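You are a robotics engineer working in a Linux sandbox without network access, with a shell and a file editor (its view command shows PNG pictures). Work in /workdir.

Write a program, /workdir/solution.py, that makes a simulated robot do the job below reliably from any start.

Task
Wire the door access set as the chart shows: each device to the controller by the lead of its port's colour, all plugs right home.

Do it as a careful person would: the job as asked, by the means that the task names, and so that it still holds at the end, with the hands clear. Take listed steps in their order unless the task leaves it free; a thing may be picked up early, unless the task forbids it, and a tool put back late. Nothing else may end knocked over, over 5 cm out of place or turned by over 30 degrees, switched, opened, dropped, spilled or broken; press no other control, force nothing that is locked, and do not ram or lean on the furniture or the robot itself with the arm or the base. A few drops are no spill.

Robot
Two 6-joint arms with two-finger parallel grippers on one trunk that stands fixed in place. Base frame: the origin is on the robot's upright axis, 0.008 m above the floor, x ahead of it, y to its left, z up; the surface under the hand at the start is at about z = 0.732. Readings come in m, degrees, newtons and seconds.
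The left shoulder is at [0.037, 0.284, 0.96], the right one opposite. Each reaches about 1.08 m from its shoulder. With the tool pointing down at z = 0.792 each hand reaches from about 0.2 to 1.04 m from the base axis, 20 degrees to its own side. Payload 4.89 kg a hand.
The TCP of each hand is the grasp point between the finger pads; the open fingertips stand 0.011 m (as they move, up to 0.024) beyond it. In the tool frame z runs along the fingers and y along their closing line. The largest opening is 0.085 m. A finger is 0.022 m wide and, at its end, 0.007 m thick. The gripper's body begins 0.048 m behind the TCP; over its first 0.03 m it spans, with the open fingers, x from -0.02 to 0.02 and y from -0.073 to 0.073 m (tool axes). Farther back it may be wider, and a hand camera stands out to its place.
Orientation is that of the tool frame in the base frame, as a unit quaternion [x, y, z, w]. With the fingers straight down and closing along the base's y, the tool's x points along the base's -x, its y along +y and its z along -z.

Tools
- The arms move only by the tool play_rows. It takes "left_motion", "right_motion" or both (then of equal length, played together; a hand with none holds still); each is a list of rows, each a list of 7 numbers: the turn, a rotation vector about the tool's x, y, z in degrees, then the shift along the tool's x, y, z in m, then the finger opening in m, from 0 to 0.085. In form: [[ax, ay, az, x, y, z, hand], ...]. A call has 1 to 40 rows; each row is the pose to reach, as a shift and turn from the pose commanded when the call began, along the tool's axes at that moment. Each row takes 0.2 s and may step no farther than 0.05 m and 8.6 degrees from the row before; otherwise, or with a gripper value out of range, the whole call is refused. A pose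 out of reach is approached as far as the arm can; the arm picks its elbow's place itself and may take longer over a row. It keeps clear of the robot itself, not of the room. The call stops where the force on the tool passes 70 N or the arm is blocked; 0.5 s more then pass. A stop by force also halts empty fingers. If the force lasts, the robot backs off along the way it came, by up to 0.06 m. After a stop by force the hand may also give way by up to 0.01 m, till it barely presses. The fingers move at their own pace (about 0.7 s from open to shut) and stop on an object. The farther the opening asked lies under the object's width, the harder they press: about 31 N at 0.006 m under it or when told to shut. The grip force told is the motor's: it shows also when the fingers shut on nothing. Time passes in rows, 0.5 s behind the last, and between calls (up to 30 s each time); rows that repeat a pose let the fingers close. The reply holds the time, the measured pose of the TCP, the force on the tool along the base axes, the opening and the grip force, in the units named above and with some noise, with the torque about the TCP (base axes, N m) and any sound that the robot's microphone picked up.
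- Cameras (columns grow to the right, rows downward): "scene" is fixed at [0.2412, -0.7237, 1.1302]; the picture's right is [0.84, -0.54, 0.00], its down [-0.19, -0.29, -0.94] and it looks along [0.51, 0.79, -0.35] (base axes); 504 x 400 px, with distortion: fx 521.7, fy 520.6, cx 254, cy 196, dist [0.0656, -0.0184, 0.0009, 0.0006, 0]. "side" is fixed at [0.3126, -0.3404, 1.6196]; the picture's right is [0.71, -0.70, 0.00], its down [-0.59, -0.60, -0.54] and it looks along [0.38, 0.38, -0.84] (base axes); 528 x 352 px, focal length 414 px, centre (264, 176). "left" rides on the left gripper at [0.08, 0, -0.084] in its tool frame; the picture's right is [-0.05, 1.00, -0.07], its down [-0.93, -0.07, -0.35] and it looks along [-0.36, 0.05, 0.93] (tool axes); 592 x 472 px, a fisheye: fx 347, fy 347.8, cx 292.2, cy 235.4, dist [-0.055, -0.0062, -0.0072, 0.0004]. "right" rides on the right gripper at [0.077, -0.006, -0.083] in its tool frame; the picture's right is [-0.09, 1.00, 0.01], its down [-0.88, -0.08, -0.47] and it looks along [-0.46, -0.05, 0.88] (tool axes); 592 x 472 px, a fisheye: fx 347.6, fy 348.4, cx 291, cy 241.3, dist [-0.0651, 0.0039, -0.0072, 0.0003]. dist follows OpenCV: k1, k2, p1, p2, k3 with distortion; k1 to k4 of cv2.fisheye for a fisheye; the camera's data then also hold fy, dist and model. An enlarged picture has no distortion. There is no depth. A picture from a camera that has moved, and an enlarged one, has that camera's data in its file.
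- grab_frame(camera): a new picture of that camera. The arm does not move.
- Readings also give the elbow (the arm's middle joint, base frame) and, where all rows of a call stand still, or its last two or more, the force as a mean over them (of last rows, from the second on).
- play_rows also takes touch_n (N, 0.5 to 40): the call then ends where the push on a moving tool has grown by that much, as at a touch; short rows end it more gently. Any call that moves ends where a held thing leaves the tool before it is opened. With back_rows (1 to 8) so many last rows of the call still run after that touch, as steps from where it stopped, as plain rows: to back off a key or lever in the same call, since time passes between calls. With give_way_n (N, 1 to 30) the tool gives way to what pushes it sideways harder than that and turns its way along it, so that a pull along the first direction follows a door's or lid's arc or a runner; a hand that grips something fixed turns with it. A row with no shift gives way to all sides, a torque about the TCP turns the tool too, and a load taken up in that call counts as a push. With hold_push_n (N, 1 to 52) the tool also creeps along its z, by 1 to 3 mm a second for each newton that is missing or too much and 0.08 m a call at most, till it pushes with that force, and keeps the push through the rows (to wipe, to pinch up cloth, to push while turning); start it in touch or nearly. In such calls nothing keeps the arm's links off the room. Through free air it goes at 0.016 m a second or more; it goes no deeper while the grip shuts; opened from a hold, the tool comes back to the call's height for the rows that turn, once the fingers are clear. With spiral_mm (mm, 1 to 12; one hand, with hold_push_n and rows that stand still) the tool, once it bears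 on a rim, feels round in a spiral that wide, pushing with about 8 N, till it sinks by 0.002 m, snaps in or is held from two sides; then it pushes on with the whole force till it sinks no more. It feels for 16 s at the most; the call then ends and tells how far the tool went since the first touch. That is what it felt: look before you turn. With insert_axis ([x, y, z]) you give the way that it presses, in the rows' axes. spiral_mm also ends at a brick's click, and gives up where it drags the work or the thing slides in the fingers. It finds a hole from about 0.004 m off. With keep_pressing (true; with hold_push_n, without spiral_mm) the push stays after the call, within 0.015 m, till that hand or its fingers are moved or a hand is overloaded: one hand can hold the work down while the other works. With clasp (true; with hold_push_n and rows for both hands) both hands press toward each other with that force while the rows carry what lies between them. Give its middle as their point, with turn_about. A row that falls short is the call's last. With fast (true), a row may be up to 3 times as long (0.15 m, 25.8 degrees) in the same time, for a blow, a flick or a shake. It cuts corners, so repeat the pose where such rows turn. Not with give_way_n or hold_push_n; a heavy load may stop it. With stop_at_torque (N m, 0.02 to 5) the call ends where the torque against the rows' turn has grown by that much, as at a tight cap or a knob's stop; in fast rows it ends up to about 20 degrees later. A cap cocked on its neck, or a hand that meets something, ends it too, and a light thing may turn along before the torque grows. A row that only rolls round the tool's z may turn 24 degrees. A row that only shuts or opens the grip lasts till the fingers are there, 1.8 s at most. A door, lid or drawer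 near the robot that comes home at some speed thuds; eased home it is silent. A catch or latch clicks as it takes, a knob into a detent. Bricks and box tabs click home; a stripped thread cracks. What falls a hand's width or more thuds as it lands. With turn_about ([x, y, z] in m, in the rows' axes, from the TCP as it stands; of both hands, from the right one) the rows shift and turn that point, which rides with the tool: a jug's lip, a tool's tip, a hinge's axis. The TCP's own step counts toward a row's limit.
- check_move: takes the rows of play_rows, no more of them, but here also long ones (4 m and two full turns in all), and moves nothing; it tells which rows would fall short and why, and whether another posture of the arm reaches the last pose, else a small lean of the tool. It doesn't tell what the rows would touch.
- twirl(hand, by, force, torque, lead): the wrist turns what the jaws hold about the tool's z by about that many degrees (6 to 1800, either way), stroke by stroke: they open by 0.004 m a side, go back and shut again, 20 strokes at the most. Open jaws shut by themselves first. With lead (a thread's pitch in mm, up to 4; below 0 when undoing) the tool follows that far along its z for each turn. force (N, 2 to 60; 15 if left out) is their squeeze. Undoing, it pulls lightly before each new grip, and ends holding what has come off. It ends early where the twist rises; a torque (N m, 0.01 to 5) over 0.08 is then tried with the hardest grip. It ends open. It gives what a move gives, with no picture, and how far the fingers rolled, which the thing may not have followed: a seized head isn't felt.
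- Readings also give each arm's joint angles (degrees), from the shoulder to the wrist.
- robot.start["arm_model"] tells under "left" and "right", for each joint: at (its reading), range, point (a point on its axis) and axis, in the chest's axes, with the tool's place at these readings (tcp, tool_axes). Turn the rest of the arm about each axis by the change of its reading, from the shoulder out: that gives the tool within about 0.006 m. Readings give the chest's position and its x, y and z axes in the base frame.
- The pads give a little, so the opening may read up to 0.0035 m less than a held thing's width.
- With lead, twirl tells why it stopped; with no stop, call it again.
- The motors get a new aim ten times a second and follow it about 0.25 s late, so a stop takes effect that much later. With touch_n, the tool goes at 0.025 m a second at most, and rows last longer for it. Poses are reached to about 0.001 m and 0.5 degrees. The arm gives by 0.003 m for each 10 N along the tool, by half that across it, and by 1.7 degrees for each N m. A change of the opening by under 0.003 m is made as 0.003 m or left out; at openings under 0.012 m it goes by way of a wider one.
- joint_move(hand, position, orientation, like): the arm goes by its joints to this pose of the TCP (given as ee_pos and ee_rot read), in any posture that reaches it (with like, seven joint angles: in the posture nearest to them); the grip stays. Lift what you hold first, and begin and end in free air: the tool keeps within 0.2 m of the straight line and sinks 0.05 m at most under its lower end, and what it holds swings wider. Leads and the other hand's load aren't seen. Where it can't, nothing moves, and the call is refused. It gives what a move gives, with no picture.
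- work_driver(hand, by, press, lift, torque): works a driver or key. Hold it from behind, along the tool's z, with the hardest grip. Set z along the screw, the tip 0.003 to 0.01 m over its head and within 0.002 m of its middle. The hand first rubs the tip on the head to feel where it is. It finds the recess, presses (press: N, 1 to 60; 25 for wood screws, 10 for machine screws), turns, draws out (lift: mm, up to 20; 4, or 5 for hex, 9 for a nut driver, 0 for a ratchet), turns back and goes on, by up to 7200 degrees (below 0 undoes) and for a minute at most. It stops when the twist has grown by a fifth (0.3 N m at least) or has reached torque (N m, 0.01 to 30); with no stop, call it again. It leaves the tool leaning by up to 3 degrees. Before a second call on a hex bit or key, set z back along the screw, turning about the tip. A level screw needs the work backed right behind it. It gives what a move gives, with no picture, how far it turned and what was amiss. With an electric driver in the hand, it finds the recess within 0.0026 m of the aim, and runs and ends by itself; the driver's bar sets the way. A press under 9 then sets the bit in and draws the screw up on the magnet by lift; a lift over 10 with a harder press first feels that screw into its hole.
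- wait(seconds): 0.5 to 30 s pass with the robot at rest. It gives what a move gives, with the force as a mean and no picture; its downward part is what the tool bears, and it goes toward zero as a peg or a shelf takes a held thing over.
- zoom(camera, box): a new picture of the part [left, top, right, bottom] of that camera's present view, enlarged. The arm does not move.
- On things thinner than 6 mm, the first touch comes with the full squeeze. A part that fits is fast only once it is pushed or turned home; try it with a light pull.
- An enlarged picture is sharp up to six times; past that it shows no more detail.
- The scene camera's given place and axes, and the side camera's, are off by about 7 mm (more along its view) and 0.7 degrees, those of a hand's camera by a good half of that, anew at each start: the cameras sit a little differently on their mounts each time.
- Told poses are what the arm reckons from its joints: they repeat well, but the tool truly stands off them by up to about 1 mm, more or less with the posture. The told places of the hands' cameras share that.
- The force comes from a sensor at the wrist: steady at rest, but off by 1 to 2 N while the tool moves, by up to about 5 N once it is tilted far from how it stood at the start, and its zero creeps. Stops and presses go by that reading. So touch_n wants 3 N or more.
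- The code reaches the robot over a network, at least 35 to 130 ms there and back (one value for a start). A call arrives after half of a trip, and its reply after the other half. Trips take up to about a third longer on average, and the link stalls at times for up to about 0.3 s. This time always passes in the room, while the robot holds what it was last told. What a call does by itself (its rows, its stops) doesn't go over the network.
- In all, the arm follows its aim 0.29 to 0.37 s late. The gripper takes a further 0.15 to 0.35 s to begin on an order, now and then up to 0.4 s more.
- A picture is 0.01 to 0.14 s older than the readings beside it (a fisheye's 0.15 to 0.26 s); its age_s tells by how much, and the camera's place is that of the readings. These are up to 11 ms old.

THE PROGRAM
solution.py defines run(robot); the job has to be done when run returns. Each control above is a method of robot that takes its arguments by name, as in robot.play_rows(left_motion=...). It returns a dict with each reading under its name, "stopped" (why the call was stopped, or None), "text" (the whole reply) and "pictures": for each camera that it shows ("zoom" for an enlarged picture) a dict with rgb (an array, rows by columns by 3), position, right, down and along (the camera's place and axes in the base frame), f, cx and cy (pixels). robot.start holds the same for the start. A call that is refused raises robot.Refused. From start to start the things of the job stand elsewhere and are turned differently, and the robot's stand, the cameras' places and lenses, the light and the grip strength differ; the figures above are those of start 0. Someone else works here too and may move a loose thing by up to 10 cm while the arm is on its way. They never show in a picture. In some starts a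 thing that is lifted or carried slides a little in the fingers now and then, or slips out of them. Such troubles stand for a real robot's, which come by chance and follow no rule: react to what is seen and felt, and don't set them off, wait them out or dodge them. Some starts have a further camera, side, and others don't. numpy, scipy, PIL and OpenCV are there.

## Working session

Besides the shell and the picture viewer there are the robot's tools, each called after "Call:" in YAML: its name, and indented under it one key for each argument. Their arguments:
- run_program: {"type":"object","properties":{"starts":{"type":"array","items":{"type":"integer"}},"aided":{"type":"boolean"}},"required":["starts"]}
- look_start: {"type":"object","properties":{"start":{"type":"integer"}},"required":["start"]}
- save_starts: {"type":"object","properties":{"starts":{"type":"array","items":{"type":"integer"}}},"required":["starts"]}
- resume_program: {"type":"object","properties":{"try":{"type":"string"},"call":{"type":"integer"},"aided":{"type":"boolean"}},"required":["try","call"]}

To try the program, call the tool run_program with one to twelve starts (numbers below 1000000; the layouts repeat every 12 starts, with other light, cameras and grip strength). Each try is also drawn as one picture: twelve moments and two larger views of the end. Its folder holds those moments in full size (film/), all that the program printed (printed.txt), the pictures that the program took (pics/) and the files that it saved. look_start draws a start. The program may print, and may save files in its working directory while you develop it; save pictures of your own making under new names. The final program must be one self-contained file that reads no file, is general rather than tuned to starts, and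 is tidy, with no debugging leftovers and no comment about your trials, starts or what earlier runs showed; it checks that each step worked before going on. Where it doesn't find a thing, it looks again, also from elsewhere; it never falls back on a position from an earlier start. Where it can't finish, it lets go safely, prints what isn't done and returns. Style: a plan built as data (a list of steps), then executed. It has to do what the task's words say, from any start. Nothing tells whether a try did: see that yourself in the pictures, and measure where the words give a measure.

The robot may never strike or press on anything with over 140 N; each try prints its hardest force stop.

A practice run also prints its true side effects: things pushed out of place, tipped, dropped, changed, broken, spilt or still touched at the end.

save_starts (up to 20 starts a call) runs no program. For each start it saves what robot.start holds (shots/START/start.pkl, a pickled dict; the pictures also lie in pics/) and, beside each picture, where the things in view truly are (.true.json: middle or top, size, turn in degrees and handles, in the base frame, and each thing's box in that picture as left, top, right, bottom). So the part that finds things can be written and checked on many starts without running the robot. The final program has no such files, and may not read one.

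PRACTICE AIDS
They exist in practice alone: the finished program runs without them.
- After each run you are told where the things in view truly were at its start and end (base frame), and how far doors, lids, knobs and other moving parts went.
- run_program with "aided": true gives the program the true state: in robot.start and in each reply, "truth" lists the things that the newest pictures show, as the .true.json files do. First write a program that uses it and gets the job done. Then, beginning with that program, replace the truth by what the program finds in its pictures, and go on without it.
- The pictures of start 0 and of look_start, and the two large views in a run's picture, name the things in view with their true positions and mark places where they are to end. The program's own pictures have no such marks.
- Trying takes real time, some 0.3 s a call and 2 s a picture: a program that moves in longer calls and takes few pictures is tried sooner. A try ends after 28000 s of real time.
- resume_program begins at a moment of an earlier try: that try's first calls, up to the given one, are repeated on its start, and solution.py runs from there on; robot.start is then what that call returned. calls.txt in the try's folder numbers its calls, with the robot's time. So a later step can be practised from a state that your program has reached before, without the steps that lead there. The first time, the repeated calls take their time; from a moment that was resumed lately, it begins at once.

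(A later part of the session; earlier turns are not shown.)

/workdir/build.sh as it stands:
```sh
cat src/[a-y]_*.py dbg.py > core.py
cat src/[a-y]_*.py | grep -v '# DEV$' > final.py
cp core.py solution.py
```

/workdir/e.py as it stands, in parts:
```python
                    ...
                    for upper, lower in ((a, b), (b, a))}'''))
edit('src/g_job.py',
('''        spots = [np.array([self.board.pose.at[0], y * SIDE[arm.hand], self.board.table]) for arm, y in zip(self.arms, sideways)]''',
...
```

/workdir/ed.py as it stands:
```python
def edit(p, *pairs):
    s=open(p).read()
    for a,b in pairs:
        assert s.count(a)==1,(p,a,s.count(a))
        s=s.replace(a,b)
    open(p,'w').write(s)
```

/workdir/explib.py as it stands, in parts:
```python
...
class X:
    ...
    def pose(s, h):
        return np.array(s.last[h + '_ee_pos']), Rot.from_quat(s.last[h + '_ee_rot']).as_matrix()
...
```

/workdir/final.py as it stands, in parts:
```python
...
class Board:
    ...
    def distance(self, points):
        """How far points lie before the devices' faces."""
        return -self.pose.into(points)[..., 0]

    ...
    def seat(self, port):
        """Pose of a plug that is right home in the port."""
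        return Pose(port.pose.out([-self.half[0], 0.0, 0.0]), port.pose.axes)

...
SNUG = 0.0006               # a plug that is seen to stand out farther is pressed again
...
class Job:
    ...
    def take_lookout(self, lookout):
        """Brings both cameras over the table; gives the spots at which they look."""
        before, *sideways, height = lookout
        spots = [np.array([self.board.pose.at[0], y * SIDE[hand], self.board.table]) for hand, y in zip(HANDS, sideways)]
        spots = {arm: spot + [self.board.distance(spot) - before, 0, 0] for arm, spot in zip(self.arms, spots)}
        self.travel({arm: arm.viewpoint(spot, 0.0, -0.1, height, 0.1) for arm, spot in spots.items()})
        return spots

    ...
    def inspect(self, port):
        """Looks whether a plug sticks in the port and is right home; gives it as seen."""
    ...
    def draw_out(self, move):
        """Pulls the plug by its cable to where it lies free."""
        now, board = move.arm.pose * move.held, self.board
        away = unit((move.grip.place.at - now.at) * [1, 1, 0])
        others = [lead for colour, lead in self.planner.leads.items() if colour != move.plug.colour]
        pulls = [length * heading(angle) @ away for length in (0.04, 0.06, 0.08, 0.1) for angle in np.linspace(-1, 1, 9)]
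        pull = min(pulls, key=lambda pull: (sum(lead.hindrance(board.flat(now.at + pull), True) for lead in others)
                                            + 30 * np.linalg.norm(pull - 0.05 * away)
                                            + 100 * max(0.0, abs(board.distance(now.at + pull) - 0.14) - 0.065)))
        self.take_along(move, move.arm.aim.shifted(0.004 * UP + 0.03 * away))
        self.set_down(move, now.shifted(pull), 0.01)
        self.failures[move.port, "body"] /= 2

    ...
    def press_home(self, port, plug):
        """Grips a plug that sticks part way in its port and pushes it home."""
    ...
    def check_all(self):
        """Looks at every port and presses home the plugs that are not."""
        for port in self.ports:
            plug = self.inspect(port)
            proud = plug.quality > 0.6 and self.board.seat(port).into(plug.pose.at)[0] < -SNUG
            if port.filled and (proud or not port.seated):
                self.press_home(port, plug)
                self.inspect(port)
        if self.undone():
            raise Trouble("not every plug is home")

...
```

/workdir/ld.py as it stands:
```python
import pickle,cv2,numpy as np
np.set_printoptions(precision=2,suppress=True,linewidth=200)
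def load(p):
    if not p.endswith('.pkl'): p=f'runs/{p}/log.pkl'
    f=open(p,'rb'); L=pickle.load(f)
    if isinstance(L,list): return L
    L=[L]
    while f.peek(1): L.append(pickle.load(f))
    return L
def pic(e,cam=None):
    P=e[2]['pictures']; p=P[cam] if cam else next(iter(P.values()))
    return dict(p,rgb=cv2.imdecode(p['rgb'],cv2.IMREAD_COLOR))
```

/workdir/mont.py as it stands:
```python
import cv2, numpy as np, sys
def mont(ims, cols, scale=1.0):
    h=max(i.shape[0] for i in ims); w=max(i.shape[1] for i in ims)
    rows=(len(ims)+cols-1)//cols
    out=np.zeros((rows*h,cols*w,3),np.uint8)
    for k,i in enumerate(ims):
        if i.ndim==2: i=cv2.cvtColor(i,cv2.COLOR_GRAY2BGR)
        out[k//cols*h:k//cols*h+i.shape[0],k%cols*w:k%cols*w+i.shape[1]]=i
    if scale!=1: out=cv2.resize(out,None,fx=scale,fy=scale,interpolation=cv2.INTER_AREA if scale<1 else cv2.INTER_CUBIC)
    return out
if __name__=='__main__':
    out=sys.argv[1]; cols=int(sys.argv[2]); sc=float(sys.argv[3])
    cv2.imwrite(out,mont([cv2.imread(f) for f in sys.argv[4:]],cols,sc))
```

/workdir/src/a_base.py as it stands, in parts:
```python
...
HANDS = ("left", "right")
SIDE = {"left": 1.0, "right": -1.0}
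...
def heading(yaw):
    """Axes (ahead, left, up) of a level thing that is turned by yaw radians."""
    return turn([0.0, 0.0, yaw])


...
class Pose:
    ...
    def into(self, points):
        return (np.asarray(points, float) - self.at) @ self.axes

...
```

View /workdir/runs/028_start231562/film.png

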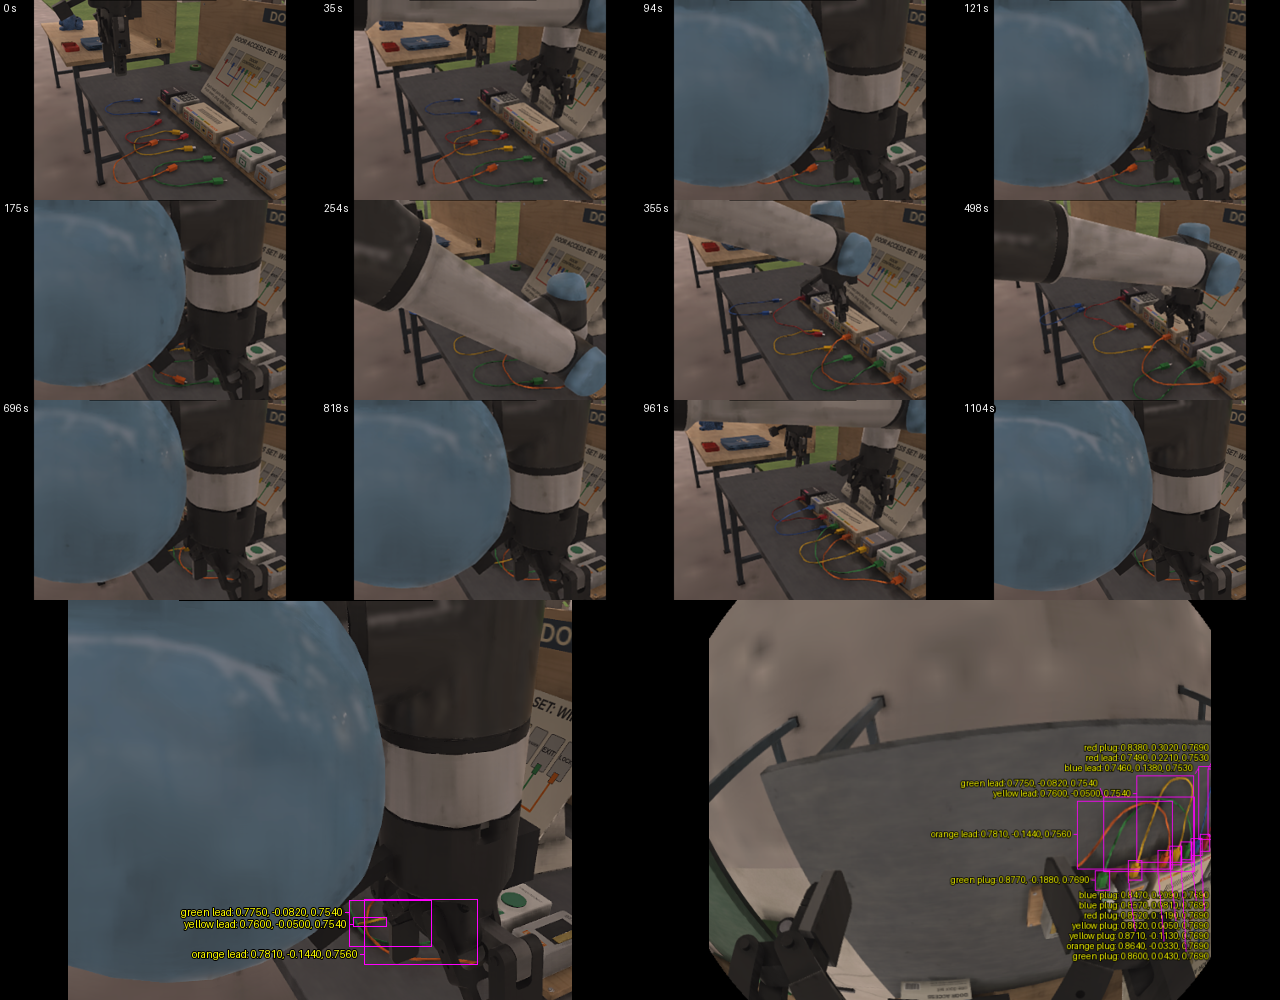

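```bash
cd /workdir && cat chk15c.py; ls -la runs/028_start231562 runs/028_start188863 | head -50; ls runs/028_start231562/pics | wc -l; ls runs/028_start231562/pics | tail -5; df -h /workdir; cat dbg.py
```

```text
import glob, os, json, pickle, sys, numpy as np, cv2
from multiprocessing import Pool
import final as F
def P(f):
    d=json.load(open(f[:-4]+'.json')); d['rgb']=cv2.imread(f)[...,::-1]; return d
def one(s):
    fs=sorted(glob.glob(f'runs/{RUN}_start{s}/pics/*_zoom.png'), key=lambda f:int(os.path.basename(f).split('_')[0]))
    V=[F.View(P(f),F.HANDS[k%2]) for k,f in enumerate(fs[:26])]
    sight=[]
    for k,v in enumerate(V[:6]):
        *sw,x,z=F.SEARCHES[0][k//2]
        sight+=F.spot_frames(v,F.Pose(np.array([x+.14,sw[k%2]*F.SIDE[v.hand],F.SEARCH_HEIGHT]),np.eye(3)))
    ports=F.ports_from(sight)
    if not ports: return s,None
    ms=[]
    for v in V[6:]:
        for i,p in enumerate(ports):
            c=F.frame_corners(v,p.pose,.014) if v.inside(v.pixels(p.pose.at),20) else None
            if c is not None: ms.append((v,i,c))
    ports,fixes,scale,mis=F.adjust(ports,ms)
    board=F.Board(ports,scale)
    pickle.dump(dict(tag='ports',ports=[(p.colour,p.on_controller,p.pose.at,p.pose.axes) for p in ports],fixes=fixes,scale=scale),open(f'data/ports{RUN}_{s}.pkl','wb'))
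    g=board.points(np.add.outer(np.arange(-0.27,-0.02,0.001),1j*np.arange(-0.5,0.5,0.001)),0.007); pal=F.Palette()
    pal.learn(np.vstack([rgb*seen[...,None] for f,h in zip(fs[26:28],F.HANDS) for rgb,seen in [F.View(P(f),h,fixes[h]).sample(g)]]))
    out=[]
    for p,f in zip(ports,fs[-10:]):
        h=F.HANDS[int(p.pose.at[1]<0)]; seat=board.seat(p)
        shots=[pal.shot(F.View(P(f),h,fixes[h]),p.colour)]
        fits=[F.fit_plug(shots,F.Plug(p.colour,seat.nudged([-gap,0,0,roll,0,0])),[.003,.001,.0004,.1,.02,.04],scale,usable=lambda pl,n:n@seat.axes[:,0]<.2) for gap in (0,.004) for roll in (0,np.pi/2)]
        b=max(fits,key=lambda f:f.quality); out.append(seat.into(b.pose.at)[0]*1e3)
    return s,np.round(out,1)
RUN=sys.argv[1]
if __name__=='__main__':
    starts=[int(d.split('start')[1]) for d in sorted(glob.glob(f'runs/{RUN}_*')) if os.path.getsize(d+'/printed.txt')]
    with Pool(2) as p:
        for s,o in p.map(one,starts): print(s,o)
runs/028_start188863:
total 43848
drwxr-xr-x   4 agent agent     4096 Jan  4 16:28 .
drwxr-xr-x 115 agent agent     4096 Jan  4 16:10 ..
-rw-r--r--   1 agent agent     8458 Jan  1  1970 calls.txt
drwxr-xr-x   2 agent agent     4096 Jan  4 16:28 film
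-rw-r--r--   1 agent agent  1289738 Jan  1  1970 film.png
-rw-r--r--   1 agent agent 43443341 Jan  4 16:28 log.pkl
-rw-r--r--   1 agent agent    11499 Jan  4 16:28 notes.txt
drwxr-xr-x   2 agent agent    12288 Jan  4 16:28 pics
-rw-r--r--   1 agent agent      183 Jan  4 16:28 printed.txt
-rw-r--r--   1 agent agent   103748 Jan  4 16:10 solution.py

runs/028_start231562:
total 80272
drwxr-xr-x   4 agent agent     4096 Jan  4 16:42 .
drwxr-xr-x 115 agent agent     4096 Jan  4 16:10 ..
-rw-r--r--   1 agent agent    12453 Jan  1  1970 calls.txt
drwxr-xr-x   2 agent agent     4096 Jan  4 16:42 film
-rw-r--r--   1 agent agent  1092206 Jan  1  1970 film.png
-rw-r--r--   1 agent agent 80931186 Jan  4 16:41 log.pkl
-rw-r--r--   1 agent agent    19143 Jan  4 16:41 notes.txt
drwxr-xr-x   2 agent agent    12288 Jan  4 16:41 pics
-rw-r--r--   1 agent agent      283 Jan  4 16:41 printed.txt
-rw-r--r--   1 agent agent   103748 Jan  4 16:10 solution.py
352
635_zoom.png
637_zoom.json
637_zoom.png
650_zoom.json
650_zoom.png
Filesystem      Size  Used Avail Use% Mounted on
/dev/vda        252G   11G   71G  13% /


# ---- development only
import pickle as _pickle, time as _time
class _Log(list):
    f = None
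    def append(s, e):
        if e[0] == 'start': s.f = open('log.pkl', 'wb')
        if s.f: _pickle.dump(e, s.f); s.f.flush()
        list.append(s, e[:1])
LOG = _Log(); NOTES = []; CLOCK = [0.0]
class Spy:
    def __init__(s, robot):
        s._r = robot; s.start = robot.start; s.Refused = robot.Refused
        LOG.append(('start', {}, s._pack(robot.start)))
    def _pack(s, r):
        r = dict(r)
        r['pictures'] = {k: dict(p, rgb=cv2.imencode('.png', p['rgb'])[1]) for k, p in r.get('pictures', {}).items()}
        return r
    def __getattr__(s, name):
        f = getattr(s._r, name)
        def call(**kw):
            r = f(**kw)
            LOG.append((name, kw, s._pack(r)))
            CLOCK[0] = r.get('clock', CLOCK[0])
            for l in r['text'].splitlines():
                if l.startswith('heard') and l != 'heard: snap': note('SOUND', l)
            if r.get('stopped') and 'as much as was asked' not in r['stopped']: note('STOP', r['stopped'][:200])
            return r
        return call
def note(tag, text='', **kw):
    LOG.append(('note', dict(kw, tag=tag, text=text), {}))
    if text: NOTES.append(f"{CLOCK[0]:.0f} p{sum(e[0] in ('zoom', 'grab_frame') for e in LOG) - 1} {tag} {text}")
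def mm(v): return np.round(np.asarray(v) * 1000, 1).tolist()
def eul(R): return np.round(Rotation.from_matrix(R).as_euler('ZYX', degrees=True), 1).tolist()
def save_log():
    open('notes.txt', 'w').write('\n'.join(NOTES) + '\n')
```

```bash
cd /workdir && tail -75 runs/028_start231562/notes.txt | cut -c1-260; cat ord.py; cat mv.py
```

```text
828 p133 loose r1.00 b0.99 b0.98
828 p133 order 0.6 Rc Bc Bd |
828 p133 choose red port of the controller left to_port True at (-0.069+0.162j) yaw 12 first 0.1
835 p135 examine q 1.00 z -0.1 ypr [12.0, -0.1, 0.8]
835 p135 grip body cost 0.4 at [-2.0, -0.1, -5.8] open 26.2 lean 0.20 entry [0.0, 0.0, 0.0] tip False to_port True
838 p136 approach q 0.99 moved [-0.3, -0.3, 0.0] z -0.0 ypr [12.0, -0.1, 0.3]
841 p136 down off [0.6, 0.3, -0.2] F [1.2 0.9 0.5] w 26.4
843 p136 shut w 15.2 F [1.1 0.8 0.4] held [-2.2, -0.3, 20.3] grip 30.3
846 p136 carry w 15.2 F [ 1.8  0.5 -0.5] 
850 p136 carry w 15.2 F [0.9 0.8 0.2] 
850 p137 hold q 0.93 by [-0.2, 0.1, -0.2] [0.0, -0.0, 0.0]
861 p137 push 9.3:1 7.7:5 5.6:13 4.9:17 4.3:20 0.9:16! -0.3:19 -0.4:27 side [4. 6.] 
870 p139 loose b1.00 b0.99
870 p139 order 0.7 Bc Bd |
870 p139 choose blue port of the controller left to_port True at (-0.192+0.305j) yaw 30 first 0.1
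876 p141 examine q 0.99 z 0.3 ypr [27.4, -0.3, 0.8]
876 p141 grip body cost 0.4 at [-2.0, -0.1, -6.0] open 26.2 lean 0.20 entry [0.0, 0.0, 0.0] tip False to_port True
879 p142 approach q 0.98 moved [-0.3, 0.0, -0.2] z 0.0 ypr [27.3, 0.1, 0.2]
882 p142 down off [0.8, 0.1, -0.2] F [ 0.8 -0.1 -0.1] w 26.8
884 p142 shut w 15.2 F [ 0.8  0.2 -0.1] held [-1.9, 0.4, 20.3] grip 30.1
888 p142 carry w 15.2 F [ 1.5  1.5 -1.2] 
905 p142 TROUBLE injected loss of the plug
914 p144 loose b0.98 b0.98
914 p144 order 3.6 Bd Bc |
914 p144 choose blue port of the device left to_port True at (-0.181+0.324j) yaw 78 first 0.1
920 p146 examine q 0.98 z 0.0 ypr [80.5, -0.5, 1.0]
920 p146 grip body cost 0.4 at [-2.1, -0.1, -5.9] open 26.2 lean 0.20 entry [0.0, 0.0, 0.0] tip False to_port True
923 p147 approach q 0.98 moved [-0.1, 0.1, 0.1] z 0.1 ypr [80.2, 0.1, 0.0]
926 p147 down off [0.1, -0.3, -0.1] F [0.6 1.  0.3] w 26.8
928 p147 shut w 15.2 F [0.  0.  0.3] held [-3.2, 0.0, 20.5] grip 29.5
931 p147 carry w 15.2 F [ 0.5 -0.3 -0.3] 
940 p147 carry w 15.2 F [ 0.7  1.1 -0.3] 
940 p148 hold q 0.93 by [-0.1, 0.4, 0.1] [0.1, -0.2, -0.0]
953 p148 push 11.9:0 9.5:4 6.5:5 4.9:12 3.9:14 3.8:18 -0.3:12! -0.4:19 -0.7:25 side [2. 6.] 
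961 p150 loose b0.99
961 p150 order 3.3 Bc | rb:0,-1
961 p150 choose blue port of the controller left to_port True at (-0.033+0.065j) yaw -6 first 0.2
967 p152 examine q 0.97 z -0.1 ypr [-2.4, -0.8, 1.0]
967 p152 grip cable cost 4.7 at [-35.7, 0.1, -5.6] open 18.0 lean 0.20 entry [0.0, 0.0, 0.0] tip False to_port False
970 p153 centre share 0.95 by 0.0
974 p153 down off [0.2, 0.3, 0.2] F [0.8 0.8 0. ] w 17.9
975 p153 shut w 3.2 F [0.8 0.9 0. ] held [-35.8, -0.9, 27.0] grip 29.5
975 p153 drawout by [-79.9, 3.7, 0.0]
977 p153 carry w 3.2 F [1.  0.8 0.4] 
980 p153 carry w 3.2 F [ 1.8  0.1 -0.2] 
992 p155 loose b0.99
992 p155 order 0.3 Bc | rb:0,-1
992 p155 choose blue port of the controller left to_port True at (-0.109+0.068j) yaw -24 first 0.1
998 p157 examine q 0.98 z -0.1 ypr [-22.6, -0.1, 0.8]
998 p157 grip body cost 0.4 at [-2.0, -0.1, -5.8] open 26.2 lean 0.20 entry [0.0, 0.0, 0.0] tip False to_port True
1001 p158 approach q 0.98 moved [-0.3, -0.1, -0.2] z -0.3 ypr [-22.7, 0.2, 0.1]
1005 p158 down off [0.0, -0.4, 0.0] F [1.7 0.7 0.7] w 26.0
1006 p158 shut w 15.2 F [1.4 0.7 1. ] held [-2.4, 0.3, 20.6] grip 29.9
1009 p158 carry w 15.2 F [ 1.7  0.7 -0.2] 
1014 p158 carry w 15.2 F [1.2 0.2 0.8] 
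1014 p159 hold q 0.91 by [-0.2, 0.3, 0.1] [-0.0, 0.8, -0.0]
1024 p159 push 11.6:0 9.3:4 6.3:5 4.6:12 2.1:10 0.4:11! 0.2:19 0.2:22 side [5. 4.] 
1032 p160 inspect red port of the device seated True q 0.96 [0.9, 0.1, 0.1]
1035 p161 inspect blue port of the device seated True q 0.97 [0.6, -0.1, 0.0]
1037 p162 inspect red port of the controller seated True q 0.95 [0.5, -0.0, 0.1]
1039 p163 inspect blue port of the controller seated True q 0.97 [0.4, -0.1, 0.1]
1042 p164 inspect green port of the controller seated True q 0.96 [0.3, -0.2, 0.1]
1044 p165 inspect yellow port of the controller seated True q 0.92 [0.1, -0.4, 0.2]
1048 p166 inspect orange port of the controller seated True q 0.87 [-1.2, -0.8, 0.1]
1056 p166 down off [1.0, 0.1, -0.4] F [-0.4  0.6 -0.1] w 24.1
1058 p166 shut w 15.2 F [-0.4  2.6  0.4] held [-1.6, -0.7, 19.6] grip 30.2
1061 p166 push 0.9:9 0.2:18 0.1:24 side [-3.  4.] 
1071 p167 inspect orange port of the controller seated True q 0.86 [-0.1, 0.0, 0.1]
1073 p168 inspect yellow port of the device seated True q 0.93 [0.3, 0.2, 0.1]
1075 p169 inspect green port of the device seated True q 0.95 [-0.1, 0.2, 0.1]
1077 p170 inspect orange port of the device seated True q 0.93 [-0.8, 0.4, 0.1]
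1084 p170 down off [0.6, 0.3, 0.5] F [-0.5  0.2  0.1] w 23.7
1085 p170 shut w 15.2 F [-0.7 -1.9  0.3] held [-2.2, 0.3, 20.3] grip 30.1
1090 p170 push 0.2:11 -0.2:14 -0.4:19 -0.6:27 side [-2.  7.] 
1100 p171 inspect orange port of the device seated True q 0.91 [-0.0, -0.0, 0.1]
# order of moves per try: ord.py PREFIX...
import sys,glob,re,os
rows=[]
for p in sys.argv[1:]:
    for f in glob.glob(f'runs/{p}_*/notes.txt'):
        s=int(f.split('start')[1].split('/')[0]); out=[]; t=0
        for l in open(f):
            w=l.split()
            if len(w)<3: continue
            t=w[0]
            if w[2]=='choose': out.append(w[3][0].upper()+w[7][0]+('' if w[10]=='True' else '(clear)'))
            elif w[2]=='grip' and w[3]!='body': out[-1]+='.'+w[3]
            elif w[2]=='layout' and 'clear' not in out[-1]: out[-1]+='(lay)'
            elif w[2]=='TROUBLE': out[-1]+='!'+'_'.join(w[4:7])
            elif w[2] in('SPIRAL','HOOKED','STOP','SOUND'): out[-1]+='#'+w[2][:4]
        rows.append((s%12,p,s,t,' '.join(out)))
for r in sorted(rows): print(*r[:4],r[4][:330])
# montage of logged pictures from several runs: mv.py cols scale RUN:i,j,k ...
import sys
from ld import *
from mont import mont
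ims=[]
for a in sys.argv[3:]:
    run,sel=a.split(':'); L=load(run); I=[i for i,e in enumerate(L) if e[0] in('zoom','grab_frame')]
    for k in eval(f'[{sel}]'):
        im=pic(L[I[k]])['rgb'][::-1,::-1,::-1].copy(); im=np.uint8(255*(im/255.)**0.75); cv2.putText(im,f'{run} {k}',(5,25),0,0.9,(255,255,255),2); ims.append(im)
cv2.imwrite('v/a.png',mont(ims,int(sys.argv[1]),float(sys.argv[2])))
```

```bash
cd /workdir && python - <<'E'
from ed import edit
edit('src/g_job.py',
('''        spots = [np.array([self.board.pose.at[0], y * SIDE[hand], self.board.table]) for hand, y in zip(HANDS, sideways)]
        spots = {arm: spot + [self.board.distance(spot) - before, 0, 0] for arm, spot in zip(self.arms, spots)}
''','''        spots = {}
        for arm, y in zip(self.arms, sideways):
            spot = np.array([self.board.pose.at[0], y * SIDE[arm.hand], self.board.table])
            spots[arm] = spot + [self.board.distance(spot) - before, 0, 0]
'''),
('''        pulls = [length * heading(angle) @ away for length in (0.04, 0.06, 0.08, 0.1) for angle in np.linspace(-1, 1, 9)]
''','''        pulls = [length * heading(angle) @ away
                 for length in (0.04, 0.06, 0.08, 0.1) for angle in np.linspace(-1, 1, 9)]
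'''),
('''        """Looks at every port and presses home the plugs that are not."""
        for port in self.ports:
            plug = self.inspect(port)
            proud = plug.quality > 0.6 and self.board.seat(port).into(plug.pose.at)[0] < -SNUG
            if port.filled and (proud or not port.seated):
                self.press_home(port, plug)
                self.inspect(port)
''','''        """Looks at every port and presses home the plugs that are not; after that it looks at them all again."""
        touched = False
        for port in self.ports:
            plug = self.inspect(port)
            proud = plug.quality > 0.6 and self.board.seat(port).into(plug.pose.at)[0] < -SNUG
            if port.filled and (proud or not port.seated):
                self.press_home(port, plug)
                touched = True
        if touched:
            for port in self.ports:
                self.inspect(port)
'''))
E
sh build.sh; awk 'length>120' final.py | head; cat src/a_base.py src/d_arm.py | grep -v '# DEV$'
```

```text
"""Wires the door access set: every lead joins the two ports of its colour.

The hand cameras find and measure the ports, the loose plugs and the cables. Before each move the
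order that least tangles the leads is planned anew. Each plug is picked up, measured again in the
fingers and pushed in until it has snapped and meets its stop; at the end every port is looked at
once more. Lengths are in metres, angles in radians and forces in newtons.
"""
import contextlib
import functools
import itertools
import random
from collections import Counter
from dataclasses import dataclass, field, replace

import cv2
import numpy as np
from scipy import ndimage
from scipy.optimize import least_squares, linear_sum_assignment
from scipy.spatial import ConvexHull
from scipy.spatial.transform import Rotation

HANDS = ("left", "right")
SIDE = {"left": 1.0, "right": -1.0}
HUES = {"red": -1.0, "orange": 22.0, "yellow": 47.0, "green": 132.0, "blue": 218.0}     # degrees
UP = np.array([0.0, 0.0, 1.0])
FINGER_HALF = 0.011         # half a finger's width
FINGER_THICKNESS = 0.0075
FINGER_TIP = 0.0238         # how far the tips of nearly shut fingers stand beyond the TCP


# ---------------------------------------------------------------- geometry

def turn(vector):
    """Rotation matrix of a rotation vector in radians."""
    return cv2.Rodrigues(np.asarray(vector, float))[0]


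def heading(yaw):
    """Axes (ahead, left, up) of a level thing that is turned by yaw radians."""
    return turn([0.0, 0.0, yaw])


def tool_axes(yaw, lean):
    """Tool axes with a level closing line and the fingers leaning ahead from straight down."""
    return heading(yaw) @ turn([0.0, -lean, 0.0]) @ np.diag([-1.0, 1.0, -1.0])


def yaw_of(direction):
    return float(np.arctan2(direction[1], direction[0]))


def wrap(angle, full=2 * np.pi):
    return (angle + full / 2) % full - full / 2


def unit(vector):
    return vector / (np.linalg.norm(vector, axis=-1, keepdims=True) + 1e-12)


@dataclass
class Pose:
    at: np.ndarray
    axes: np.ndarray

    def __mul__(self, other):
        return Pose(self.at + self.axes @ other.at, self.axes @ other.axes)

    def inverse(self):
        return Pose(-self.axes.T @ self.at, self.axes.T)

    def out(self, points):
        """Points of this frame in the frame around it."""
        return np.asarray(points, float) @ self.axes.T + self.at

    def into(self, points):
        return (np.asarray(points, float) - self.at) @ self.axes

    def shifted(self, shift):
        return Pose(self.at + np.asarray(shift, float), self.axes)

    def angle_to(self, other):
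        return float(Rotation.from_matrix(self.axes.T @ other.axes).magnitude())

    @property
    def yaw(self):
        return yaw_of(self.axes[:, 0])

    @property
    def roll(self):
        return float(np.arctan2(self.axes[2, 1], self.axes[2, 2]))

    def nudged(self, change):
        """The pose after a shift and a turn (six numbers) along its own axes."""
        return self * Pose(np.asarray(change[:3], float), turn(change[3:6]))

    def rolled(self, angle):
        return self.nudged([0, 0, 0, angle, 0, 0])


class View:
    """One picture with the model of its camera."""

    def __init__(self, picture, hand, fix=np.zeros(6), kind=None):
        self.rgb = np.ascontiguousarray(picture["rgb"])
        self.hand, self.kind = hand, kind
        axes = np.column_stack([picture["right"], picture["down"], picture["along"]])
        self.told = Pose(np.array(picture["position"], float), Rotation.from_matrix(axes).as_matrix())
        self.pose = self.told.nudged(fix)
        self.focal = np.array([picture["f"], picture.get("fy", picture["f"])], float)
        self.centre = np.array([picture["cx"], picture["cy"]], float) - 0.5
        self.fisheye = np.array(picture["dist"], float) if picture.get("model") == "fisheye" else None

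    def _bend(self, angle):
        return np.polyval(np.r_[self.fisheye[::-1], 1.0], angle * angle)

    def pixels_of_local(self, local):
        if self.fisheye is None:
            flat = local[..., :2] / np.maximum(local[..., 2:], 1e-4)
        else:
            radius = np.hypot(local[..., 0], local[..., 1]) + 1e-12
            angle = np.minimum(np.arctan2(radius, local[..., 2]), 1.3)
            flat = local[..., :2] * (angle * self._bend(angle) / radius)[..., None]
        return flat * self.focal + self.centre

    def pixels(self, points):
        return self.pixels_of_local(self.pose.into(points))

    def local_rays(self, pixels):
        flat = (np.asarray(pixels, float) - self.centre) / self.focal
        if self.fisheye is not None:
            radius = np.linalg.norm(flat, axis=-1) + 1e-12
            angle = radius
            for _ in range(10):
                angle = np.minimum(radius / self._bend(angle), 1.3)
            flat = flat * (np.tan(angle) / radius)[..., None]
        return unit(np.concatenate([flat, np.ones_like(flat[..., :1])], -1))

    def rays(self, pixels):
        return self.local_rays(pixels) @ self.pose.axes.T

    def on_level(self, pixels, z):
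        rays = self.rays(pixels)
        return self.pose.at + rays * ((z - self.pose.at[2]) / np.minimum(rays[..., 2:], -1e-3))

    def inside(self, pixels, margin=2):
        rows, columns = self.rgb.shape[:2]
        return np.all((pixels >= margin) & (pixels <= np.array([columns, rows]) - 1 - margin), axis=-1)

    def sample(self, points, image=None):
        """The picture's values at a grid of points in the room, and which of them it covers."""
        strips = np.array_split(points, 1 + points.size // 100_000)
        pixels = np.concatenate([np.float32(self.pixels(strip)) for strip in strips])
        image = self.rgb if image is None else image
        values = cv2.remap(image, pixels, None, cv2.INTER_LINEAR, borderMode=cv2.BORDER_REPLICATE)
        return values, self.inside(pixels)


def hue_of(rgb):
    return float(cv2.cvtColor(np.float32(rgb).reshape(1, 1, 3), cv2.COLOR_RGB2HSV)[0, 0, 0])


# ---------------------------------------------------------------- the arms

OPEN = 0.085
MOST_ROWS = 40
MOST_TURN = 0.14            # in one row


def swing(start, end):
    """The turn from one tool pose to another, the way round that does not wind up the wrist."""
    short = Rotation.from_matrix(start.axes.T @ end.axes).as_rotvec()
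    first, last = (wrap(yaw_of(pose.axes[:, 1]) - np.pi / 2) for pose in (start, end))
    return short - 2 * np.pi * unit(short) * (abs(last - first) > np.pi and np.linalg.norm(short) > 0.5)


def row_count(start, end, step):
    rows = max(np.linalg.norm(end.at - start.at) / step, np.linalg.norm(swing(start, end)) / MOST_TURN)
    return max(1, int(np.ceil(rows)))


def between(start, end, count):
    whole_turn = swing(start, end)
    return [Pose(start.at + (end.at - start.at) * share, start.axes @ turn(whole_turn * share))
            for share in np.arange(1, count + 1) / count]


def together(targets, rest=3, **options):
    """Moves open, empty hands at once, each in a straight line; targets maps the arms to their poses."""
    count = max(row_count(arm.aim, target, 0.045) for arm, target in targets.items())
    paths = {arm: between(arm.aim, target, count) + [target] * rest for arm, target in targets.items()}
    for first in range(0, count + rest, MOST_ROWS):
        rows = {}
        for arm, path in paths.items():
            arm.asked_width = OPEN
            rows.update(arm.rows(path[first:first + MOST_ROWS]))
        reply = arm.robot.play_rows(**rows, **options)
        for arm, path in paths.items():
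            arm.arrive(reply, path[:first + MOST_ROWS][-1])
        if reply["stopped"]:
            return reply["stopped"]
    return None


class Arm:
    """One arm with its gripper and its camera."""

    def __init__(self, robot, hand):
        self.robot, self.hand = robot, hand
        self.fix = np.zeros(6)
        self.asked_width = min(OPEN, robot.start[f"{hand}_width"])
        self.read(robot.start)
        self.aim = self.pose
        self.wide = View(robot.start["pictures"][hand], hand)
        self.mounts = [self.pose.inverse() * self.wide.told]
        model = robot.start["arm_model"][hand]
        points, axes = np.array(model["point"]), np.array(model["axis"])
        self.shoulder = np.array(robot.start["chest position"]) + points[0] @ np.array(robot.start["chest axes"])
        self.length = sum(np.linalg.norm(np.cross(points[b] - points[a], axes[1])) for a, b in ((1, 3), (3, 4)))
        self.offsets = ((points[5] - points[0]) @ axes[1], abs((points[6] - points[5]) @ axes[5]),
                        abs((np.array(model["tcp"]) - points[5]) @ axes[6]))

    def read(self, reply):
        self.reply = reply
        self.pose = Pose(np.array(reply[f"{self.hand}_ee_pos"], float),
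                         Rotation.from_quat(reply[f"{self.hand}_ee_rot"]).as_matrix())
        self.force = np.array(reply[f"{self.hand}_contact_force"], float)
        self.width = float(reply[f"{self.hand}_width"])

    @property
    def mount(self):
        """The camera's told pose in the tool frame."""
        return Pose(np.median([m.at for m in self.mounts], axis=0),
                    Rotation.from_matrix([m.axes for m in self.mounts]).mean().as_matrix())

    def spare_reach(self, pose):
        """How much farther the arm could stretch at this pose of the tool."""
        sideways, wrist, tool = self.offsets
        knuckle = pose.at - tool * pose.axes[:, 2] - self.shoulder
        normal = heading(yaw_of(knuckle) - np.arcsin(np.clip(sideways / np.hypot(*knuckle[:2]), -1, 1)))[:, 1]
        end = knuckle - sideways * normal - wrist * unit(np.cross(pose.axes[:, 2], normal))
        return self.length - np.linalg.norm(end)

    def rows(self, poses):
        changes = [self.aim.inverse() * pose for pose in poses]
        return {f"{self.hand}_motion": [[*Rotation.from_matrix(change.axes).as_rotvec(degrees=True).tolist(),
                                         *change.at.tolist(), float(self.asked_width)] for change in changes]}

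    def arrive(self, reply, target):
        """Takes in the reply to a move; tells why it stopped early, or None."""
        self.read(reply)
        astray = np.linalg.norm(self.pose.at - target.at) > 0.003 + 0.0003 * np.linalg.norm(self.force)
        self.aim = self.pose if reply["stopped"] or astray or self.pose.angle_to(target) > 0.05 else target
        return reply["stopped"]

    def play(self, poses, **options):
        return self.arrive(self.robot.play_rows(**self.rows(poses), **options), poses[-1])

    def go(self, *targets, width=None, step=0.04, rest=0, **options):
        """Moves in straight lines through the targets, at most step metres a row."""
        if width is not None:
            self.asked_width = width
        poses = [pose for start, end in zip((self.aim, *targets), targets)
                 for pose in between(start, end, row_count(start, end, step))] + [targets[-1]] * rest
        for first in range(0, len(poses), MOST_ROWS):
            stopped = self.play(poses[first:first + MOST_ROWS], **options)
            if stopped:
                return stopped
        return None

    def settle(self, target, within=0.0004):
        """Takes out what is left between the reading and a target close by."""
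        for _ in range(2):
            if np.linalg.norm(self.pose.at - target.at) > within:
                self.aim = self.pose
                self.go(target, step=0.004)
        self.aim = self.pose

    def heard(self, sound):
        return any(line.startswith("heard") and sound in line for line in self.reply["text"].splitlines())

    def _view(self, reply):
        kind, picture = next(iter(reply["pictures"].items()))
        view = View(picture, self.hand, self.fix, kind)
        if len(self.mounts) < 12:
            self.mounts.append(self.pose.inverse() * view.told)
        return view

    def look(self):
        return self._view(self.robot.grab_frame(camera=self.hand))

    def look_at(self, point, radius):
        """An enlarged picture of a ball round the point."""
        local = (self.pose * self.mount).nudged(self.fix).into(point)
        rows, columns = self.wide.rgb.shape[:2]
        half = np.clip(self.wide.focal[0] * np.arctan(radius / np.linalg.norm(local)), 50, rows / 2 - 1)
        u, v = np.clip(self.wide.pixels_of_local(local), half, [columns - half, rows - half])
        box = [int(u - half), int(v - half), int(u + half), int(v + half)]
        return self._view(self.robot.zoom(camera=self.hand, box=box))

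    def viewpoint(self, point, yaw, lean, distance, ahead=0.3, roll=0.0):
        """Tool pose from which the camera sees the point that far off, that many radians ahead of the fingers' line."""
        axes = turn(heading(yaw)[:, 0] * roll) @ tool_axes(yaw, lean)
        seen_at = self.mount.at + distance * np.array([-np.sin(ahead), 0.0, np.cos(ahead)])
        return Pose(np.asarray(point) - axes @ seen_at, axes)
```

```bash
cd /workdir && python ord.py 028; grep -n -B12 -A12 'caught' runs/028_start231562/notes.txt | cut -c1-220 | head -90
```

```text
1 028 750577 842 Gc(clear) Bd(clear) Yd Od#SPIR Bc!loss_of_the Rd#STOP#SPIR Rc#STOP#SPIR Bc Bd Yc(clear) Oc!loss_of_the Oc Yc Gd Gc.sweep!loss_of_the Gc.cable Gc
4 028 233548 764 Bc(clear) Gc(clear) Rd Rc Yd!loss_of_the Yd Yc Bc Bd Oc!loss_of_the Od(clear) Gc Gd Od Oc!loss_of_the Oc.sweep
7 028 188863 685 Gc(clear) Oc Od Yd!loss_of_the Yd Yc Gc Gd Bc!loss_of_the Bc Rc Rd Bd!loss_of_the Bd
10 028 231562 1100 Bc(clear) Rd Oc Od!loss_of_the Od Gd Gc(clear)!lead_is_caught Bd(clear) Gc(clear) Bd(clear) Rc.cable Gc.cable Gc!lead_is_caught#HOOK Gc.cable Gc Rc(clear).sweep Yd.sweep!loss_of_the Yd Yc Rc Bc!loss_of_the Bd Bc.cable Bc
71-308 p63 push 13.0:1 10.4:3 7.0:3 5.4:9 1.7:8! -0.0:15 -0.1:22 side [-2.  4.] 
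72-316 p65 loose r0.96 y0.98 y0.98 g0.99 b1.00 b0.98
73-316 p65 order 15.5 Gc(0.19,-0.15) Rc Yd Yc Gc Bc Bd | ry:-1,0
74-316 p65 choose green port of the controller right to_port False at (-0.059-0.123j) yaw -12 first 0.1
75-324 p67 examine q 0.99 z 0.0 ypr [-14.9, -0.1, -0.4]
76-324 p67 grip body cost 0.4 at [-2.0, 0.0, -5.9] open 26.1 lean 0.20 entry [0.0, 0.0, 0.0] tip False to_port False
77-327 p68 approach q 0.98 moved [0.0, 0.3, -0.2] z -0.2 ypr [-14.9, -0.1, -0.5]
78-331 p68 down off [0.0, -0.0, -0.3] F [0.  0.9 0.3] w 25.6
79-332 p68 shut w 15.2 F [-0.2  0.8  0.8] held [-2.5, 0.1, 20.4] grip 30.3
80-336 p68 carry w 15.2 F [0.1 0.4 0.1] 
81-336 p68 layout at (-0.19-0.15j)
82-340 p68 carry w 15.2 F [ 5.1  1.3 -1.1] stopped in row 6 (right hand): the force on the tool changed
83:340 p68 TROUBLE the lead is caught
84-358 p70 loose r0.96 y0.99 y0.98 g0.98 b1.00 b0.99
85-358 p70 order 15.6 Bd(0.14,0.33) Rc Yc Gc Yd Bc Bd | ry:-1,0
86-358 p70 choose blue port of the device left to_port False at (-0.1+0.36j) yaw -12 first 0.1
87-366 p72 examine q 0.98 z 0.0 ypr [-10.1, -0.5, 1.1]
88-366 p72 grip body cost 0.4 at [-2.0, -0.1, -5.9] open 26.3 lean 0.20 entry [0.0, 0.0, 0.0] tip False to_port False
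89-370 p73 approach q 0.97 moved [-0.2, -0.3, -0.1] z -0.1 ypr [-10.3, -0.0, 0.4]
90-373 p73 down off [1.5, 0.5, -0.3] F [ 0.2  1.2 -1. ] w 26.0
91-375 p73 shut w 15.2 F [ 0.1  1.2 -1. ] held [-1.4, -0.7, 20.1] grip 30.4
92-378 p73 carry w 15.2 F [ 1.3  0.5 -1.4] 
93-378 p73 layout at (-0.14+0.325j)
94-381 p73 carry w 15.2 F [ 1.7  0.8 -0.2] 
95-392 p75 loose r0.97 y0.98 y0.98 g0.98 b0.99 b0.98
--
137-510 p93 carry w 2.9 F [ 0.3  0.5 -0.4] 
138-512 p93 carry w 2.9 F [-0.3  0.4 -0.3] 
139-524 p95 loose r0.97 y0.98 y0.96 g0.97 b0.99 b0.99
140-524 p95 order 15.3 Gc Rc(0.09,0.18) Yd Yc Rc Bc Bd | ry:-1,0
141-524 p95 choose green port of the controller right to_port True at (-0.128-0.133j) yaw 18 first 0.2
142-532 p97 examine q 0.97 z -0.5 ypr [16.6, -0.2, -3.6]
143-532 p97 grip body cost 0.6 at [-2.0, -0.7, -5.4] open 24.9 lean 0.20 entry [0.0, 0.0, 0.0] tip False to_port True
144-535 p98 approach q 0.92 moved [0.0, -0.2, 0.2] z -0.3 ypr [16.3, -0.6, -4.0]
145-538 p98 down off [0.9, -0.1, -0.4] F [-0.3  0.6  0.2] w 24.8
146-540 p98 shut w 15.2 F [-0.2  0.7  0.5] held [-1.9, 1.3, 20.6] grip 29.8
147-543 p98 carry w 15.2 F [ 0.3  0.9 -0.5] 
148-550 p98 carry w 15.2 F [ 1.8 -6.1 -1.4] stopped in row 10 (right hand): the force on the tool change
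149:550 p98 TROUBLE the lead is caught
150-565 p98 HOOKED F [ 4.4 -2.3 -1.4]
151-574 p100 loose r0.96 y0.96 y0.92 g0.85 b0.99 b0.99
152-574 p100 order 16.9 Gc Rc(0.09,0.18) Yd Yc Rc Bc Bd | ry:-1,0
153-574 p100 choose green port of the controller right to_port True at (-0.128-0.125j) yaw 24 first 0.1
154-582 p102 examine q 1.00 z -0.0 ypr [21.2, 1.3, -1.0]
155-582 p102 grip cable cost 5.0 at [-48.2, -1.3, -7.3] open 18.0 lean 0.20 entry [0.0, 0.0, 0.0] tip False to_port False
156-586 p103 centre share 0.96 by -0.5
157-589 p103 down off [0.2, -0.3, -0.2] F [-0.6  0.9  0.7] w 18.5
158-590 p103 shut w 3.2 F [-0.3  0.8  0.1] held [-47.9, -5.0, 29.3] grip 30.1
159-590 p103 drawout by [-55.0, -23.9, 0.0]
160-592 p103 carry w 3.2 F [-0.2  0.6 -0.3] 
161-594 p103 carry w 3.2 F [-0.2  0.5 -1. ] 
```

```bash
cd /workdir && grep -n -B4 -A3 'STOP\|SPIRAL' runs/028_start750577/notes.txt | cut -c1-260 | head -60; grep -h 'inspect' runs/028_start750577/notes.txt | cut -c1-120; grep -h ' ports ' runs/028_*/notes.txt
```

```text
45-194 p50 carry w 15.6 F [ 1.2  0.1 -0.8] 
46-206 p50 carry w 15.6 F [-0.1  0.3 -0.7] 
47-206 p51 hold q 0.92 by [-0.1, -0.4, -0.2] [-0.0, -0.1, 0.0]
48-213 p51 push 8.7:1 7.5:9 6.8:20 side [0. 4.] NOSNAP
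49:233 p51 SPIRAL [7.8, -1.1, 0.3]
50-238 p51 push 3.6:11 1.6:9 -0.3:15! -0.4:20 -0.6:27 side [1. 4.] 
51-247 p53 loose r1.00 r1.00 o0.95 y0.99 g0.99 g0.90 b0.99 b0.97
52-247 p53 order 14.7 Bc Rc Rd Bd Yc(0.19,-0.05) Oc Yc Gd Gc | rb:0,1 oy:1,-1 og:-1,0 yg:-1,0
--
69-313 p61 carry w 15.6 F [ 0.  -1.   0.2] 
70-316 p61 carry w 15.6 F [-0.7 -0.4  0.6] 
71-316 p62 hold q 0.92 by [-0.1, -0.1, -0.1] [-0.0, -0.2, 0.0]
72-323 p62 push 8.9:0 7.8:8 7.6:19 side [1. 4.] NOSNAP
73:336 p62 STOP stopped in row 5 (left hand): it sank and bears again, or is held from two sides; the commanded pose is now the measured one
74:336 p62 SPIRAL [7.2, -0.2, 0.9]
75-343 p62 push 4.6:12 4.3:15 3.3:19 -0.5:14! -0.5:20 -0.6:27 side [3. 5.] 
76-352 p64 loose r1.00 o0.98 y0.99 g0.99 g0.90 b0.99 b0.96
77-352 p64 order 15.3 Rc Bc Bd Yc(0.19,-0.05) Oc Yc Gd Gc | oy:1,-1 og:-1,0 yg:-1,0
--
84-372 p67 carry w 15.6 F [-0.2 -0.7 -0.3] 
85-376 p67 carry w 15.6 F [-0.4 -0.3  0.3] 
86-376 p68 hold q 0.91 by [0.1, -0.2, 0.1] [-0.1, 0.1, -0.0]
87-384 p68 push 8.5:2 7.5:9 7.0:17 side [2. 3.] NOSNAP
88:395 p68 STOP stopped in row 5 (left hand): it sank and bears again, or is held from two sides; the commanded pose is now the measured one
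89:395 p68 SPIRAL [7.3, 0.8, 0.4]
90-401 p68 push 4.8:9 3.5:18 1.5:16 -0.4:19! -0.4:24 -0.6:31 side [4. 5.] 
91-410 p70 loose o0.96 y0.96 g0.99 g0.90 b0.98 b0.98
92-410 p70 order 14.9 Bc Bd Yc(0.19,-0.05) Oc Yc Gd Gc | oy:1,-1 og:-1,0 yg:-1,0
820 p125 inspect red port of the device seated True q 0.97 [-0.2, -0.6, 0.1]
822 p126 inspect blue port of the device seated True q 0.96 [0.2, -0.5, 0.1]
824 p127 inspect red port of the controller seated True q 0.95 [-0.2, 0.0, 0.1]
829 p128 inspect blue port of the controller seated True q 0.95 [0.1, 0.1, 0.1]
831 p129 inspect green port of the controller seated True q 0.93 [0.1, -0.2, 0.1]
833 p130 inspect yellow port of the controller seated True q 0.97 [-0.1, -0.1, -0.0]
835 p131 inspect orange port of the controller seated True q 0.97 [0.2, 0.1, 0.0]
837 p132 inspect yellow port of the device seated True q 0.98 [0.3, -0.2, 0.1]
840 p133 inspect green port of the device seated True q 0.98 [0.2, -0.0, 0.0]
842 p134 inspect orange port of the device seated True q 0.96 [-0.1, 0.4, -0.0]
34 p25 ports n 49 scale 0.986 mis 0.006
32 p25 ports n 46 scale 0.952 mis 0.007
32 p25 ports n 47 scale 0.981 mis 0.006
33 p25 ports n 41 scale 0.968 mis 0.005
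```

```bash
cd /workdir && sh build.sh && cp final.py solution.py && cp final.py final_v6.py && rm -rf src_v6 && cp -r src src_v6 && python -c "import solution" && grep -n -i 'DEV\b\|note(\|Spy\|save_log\|open(\|truth\|pickle\|trial\|practice' solution.py; md5sum solution.py; wc -l solution.py; for s in 909048 275065 378818 448143 765352 849821 841470 305359 982640 803769 516886 842891; do ls -d runs/*start$s shots/$s 2>/dev/null; done; grep -n '#' solution.py | cut -c1-170 | head -60
```

```text
7961bf787dac4b6240d445374fcbcff1  solution.py
1914 solution.py
24:HUES = {"red": -1.0, "orange": 22.0, "yellow": 47.0, "green": 132.0, "blue": 218.0}     # degrees
26:FINGER_HALF = 0.011         # half a finger's width
28:FINGER_TIP = 0.0238         # how far the tips of nearly shut fingers stand beyond the TCP
31:# ---------------------------------------------------------------- geometry
162:# ---------------------------------------------------------------- finding the ports
164:# The ports from left to right as the chart draws them; it decides between colours that look alike.
166:FRAME_HALF = np.array([0.0, 0.01225, 0.01025])   # half a port's coloured frame, to the middle of its line
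167:FRAME_LINE = 0.0035                              # width of that line
289:    pose: Pose               # x points into the hole
291:    filled: bool = False     # a plug sticks in it
292:    seated: bool = False     # and is right home
384:# ---------------------------------------------------------------- finding the plugs
386:BODY_HALF = np.array([0.015, 0.008, 0.007])     # a plug's body; its x points to the tip
389:BOOT_RADIUS = 0.00453                           # at the body
393:WARM = ("red", "orange", "yellow")              # a colour cast shifts these hues alike
395:HIDDEN = 0.4                                    # a mask's value where another lead is in the way
662:# ---------------------------------------------------------------- the arms
666:MOST_TURN = 0.14            # in one row
808:# ---------------------------------------------------------------- the work place
810:PORT_HEIGHT = 0.034         # of the ports over the board's underside, at full scale
811:DEVICE_TOP = 0.032          # over the ports
812:# Length, half width and half height of the room before a port for its plug's body, boot and stiff cable end.
946:# ---------------------------------------------------------------- ways to grip a plug
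969:    kind: str                # "body"; "sweep": the body, after pushing a cable off it; "cable": its cable
970:    place: Pose              # level pose between the fingertips
973:    entry: tuple = (0.0, 0.0, 0.0)      # where the shut fingers come down for a sweep, from the place
975:    cant: float = 0.0        # sideways lean, for a plug that lies on a corner
1044:# ---------------------------------------------------------------- the order of the moves
1045:# Points on the table are complex numbers in the board's frame here. An order is a list of moves
1046:# (colour, end, place), each of which takes one end of a lead to a place on the table or, for None, to its port.
1048:LEAD_LENGTH = 0.414                                     # between the middles of its plugs
1049:LINKS = np.clip((np.arange(28) - 1.5) / 24, 0.0, 1.0)   # shares of the cable; the outer links are the stiff plugs
1203:# ---------------------------------------------------------------- the job
1205:LEANS = (0.2, 0.28, 0.36, 0.44, 0.52)       # of the fingers, for plugging in
1206:BACKWARD_LEANS = (0.0, -0.2, -0.4)          # for moving a plug that cannot be gripped otherwise
1207:STEEPEST_LEAN = 0.56        # at which the hand's camera still clears the table
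1208:SPARE_REACH = 0.015         # kept short of the stretched arm
1209:WORST_GRIP = 12.0           # cost from which a grip is not tried
1210:HOVER = 0.045               # height of the last look at a plug before it is gripped
1211:LIFT = 0.055                # height at which a plug is carried
1212:STAND_OFF = 0.021           # gap between a plug's body and its port before it is pushed in
1213:ARM_GIVE = 0.00015          # how much more the arm gives per newton along the tool than across it
1214:STOP_PUSH = 22.0            # the least with which a plug is pressed against its stop once it has snapped in
1216:SNUG = 0.0006               # a plug that is seen to stand out farther is pressed again
1218:SEARCH_HEIGHT = 0.775       # at which the cameras aim while searching, a little over the table
1220:# Rounds of places from which to search for the ports: left y, right y (both outwards), x, z.
1224:# Views for measuring the ports: place in the row for the left and the right hand, yaw, lean, distance, roll.
1230:# Places from which to look for loose plugs: distance before the board, left y, right y (both outwards), height.
1248:    cable: np.ndarray = None    # points along its cable
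1249:    aside: Pose = None          # where it is to be laid to make room for another lead
1254:    held: Pose = None           # the plug's pose in the tool frame
1255:    twist: float = 0.0          # how far its body is rolled from that pose
1273:    # ------------------------------------------------------------ looking
1405:    # ------------------------------------------------------------ choosing
1490:    # ------------------------------------------------------------ picking up
1630:    # ------------------------------------------------------------ laying a plug down
1703:    # ------------------------------------------------------------ plugging in
1803:    # ------------------------------------------------------------ the steps of the plan
1887:    actions: tuple           # each raises Trouble if it did not work
1889:    always: bool = False     # also after a step that failed
```

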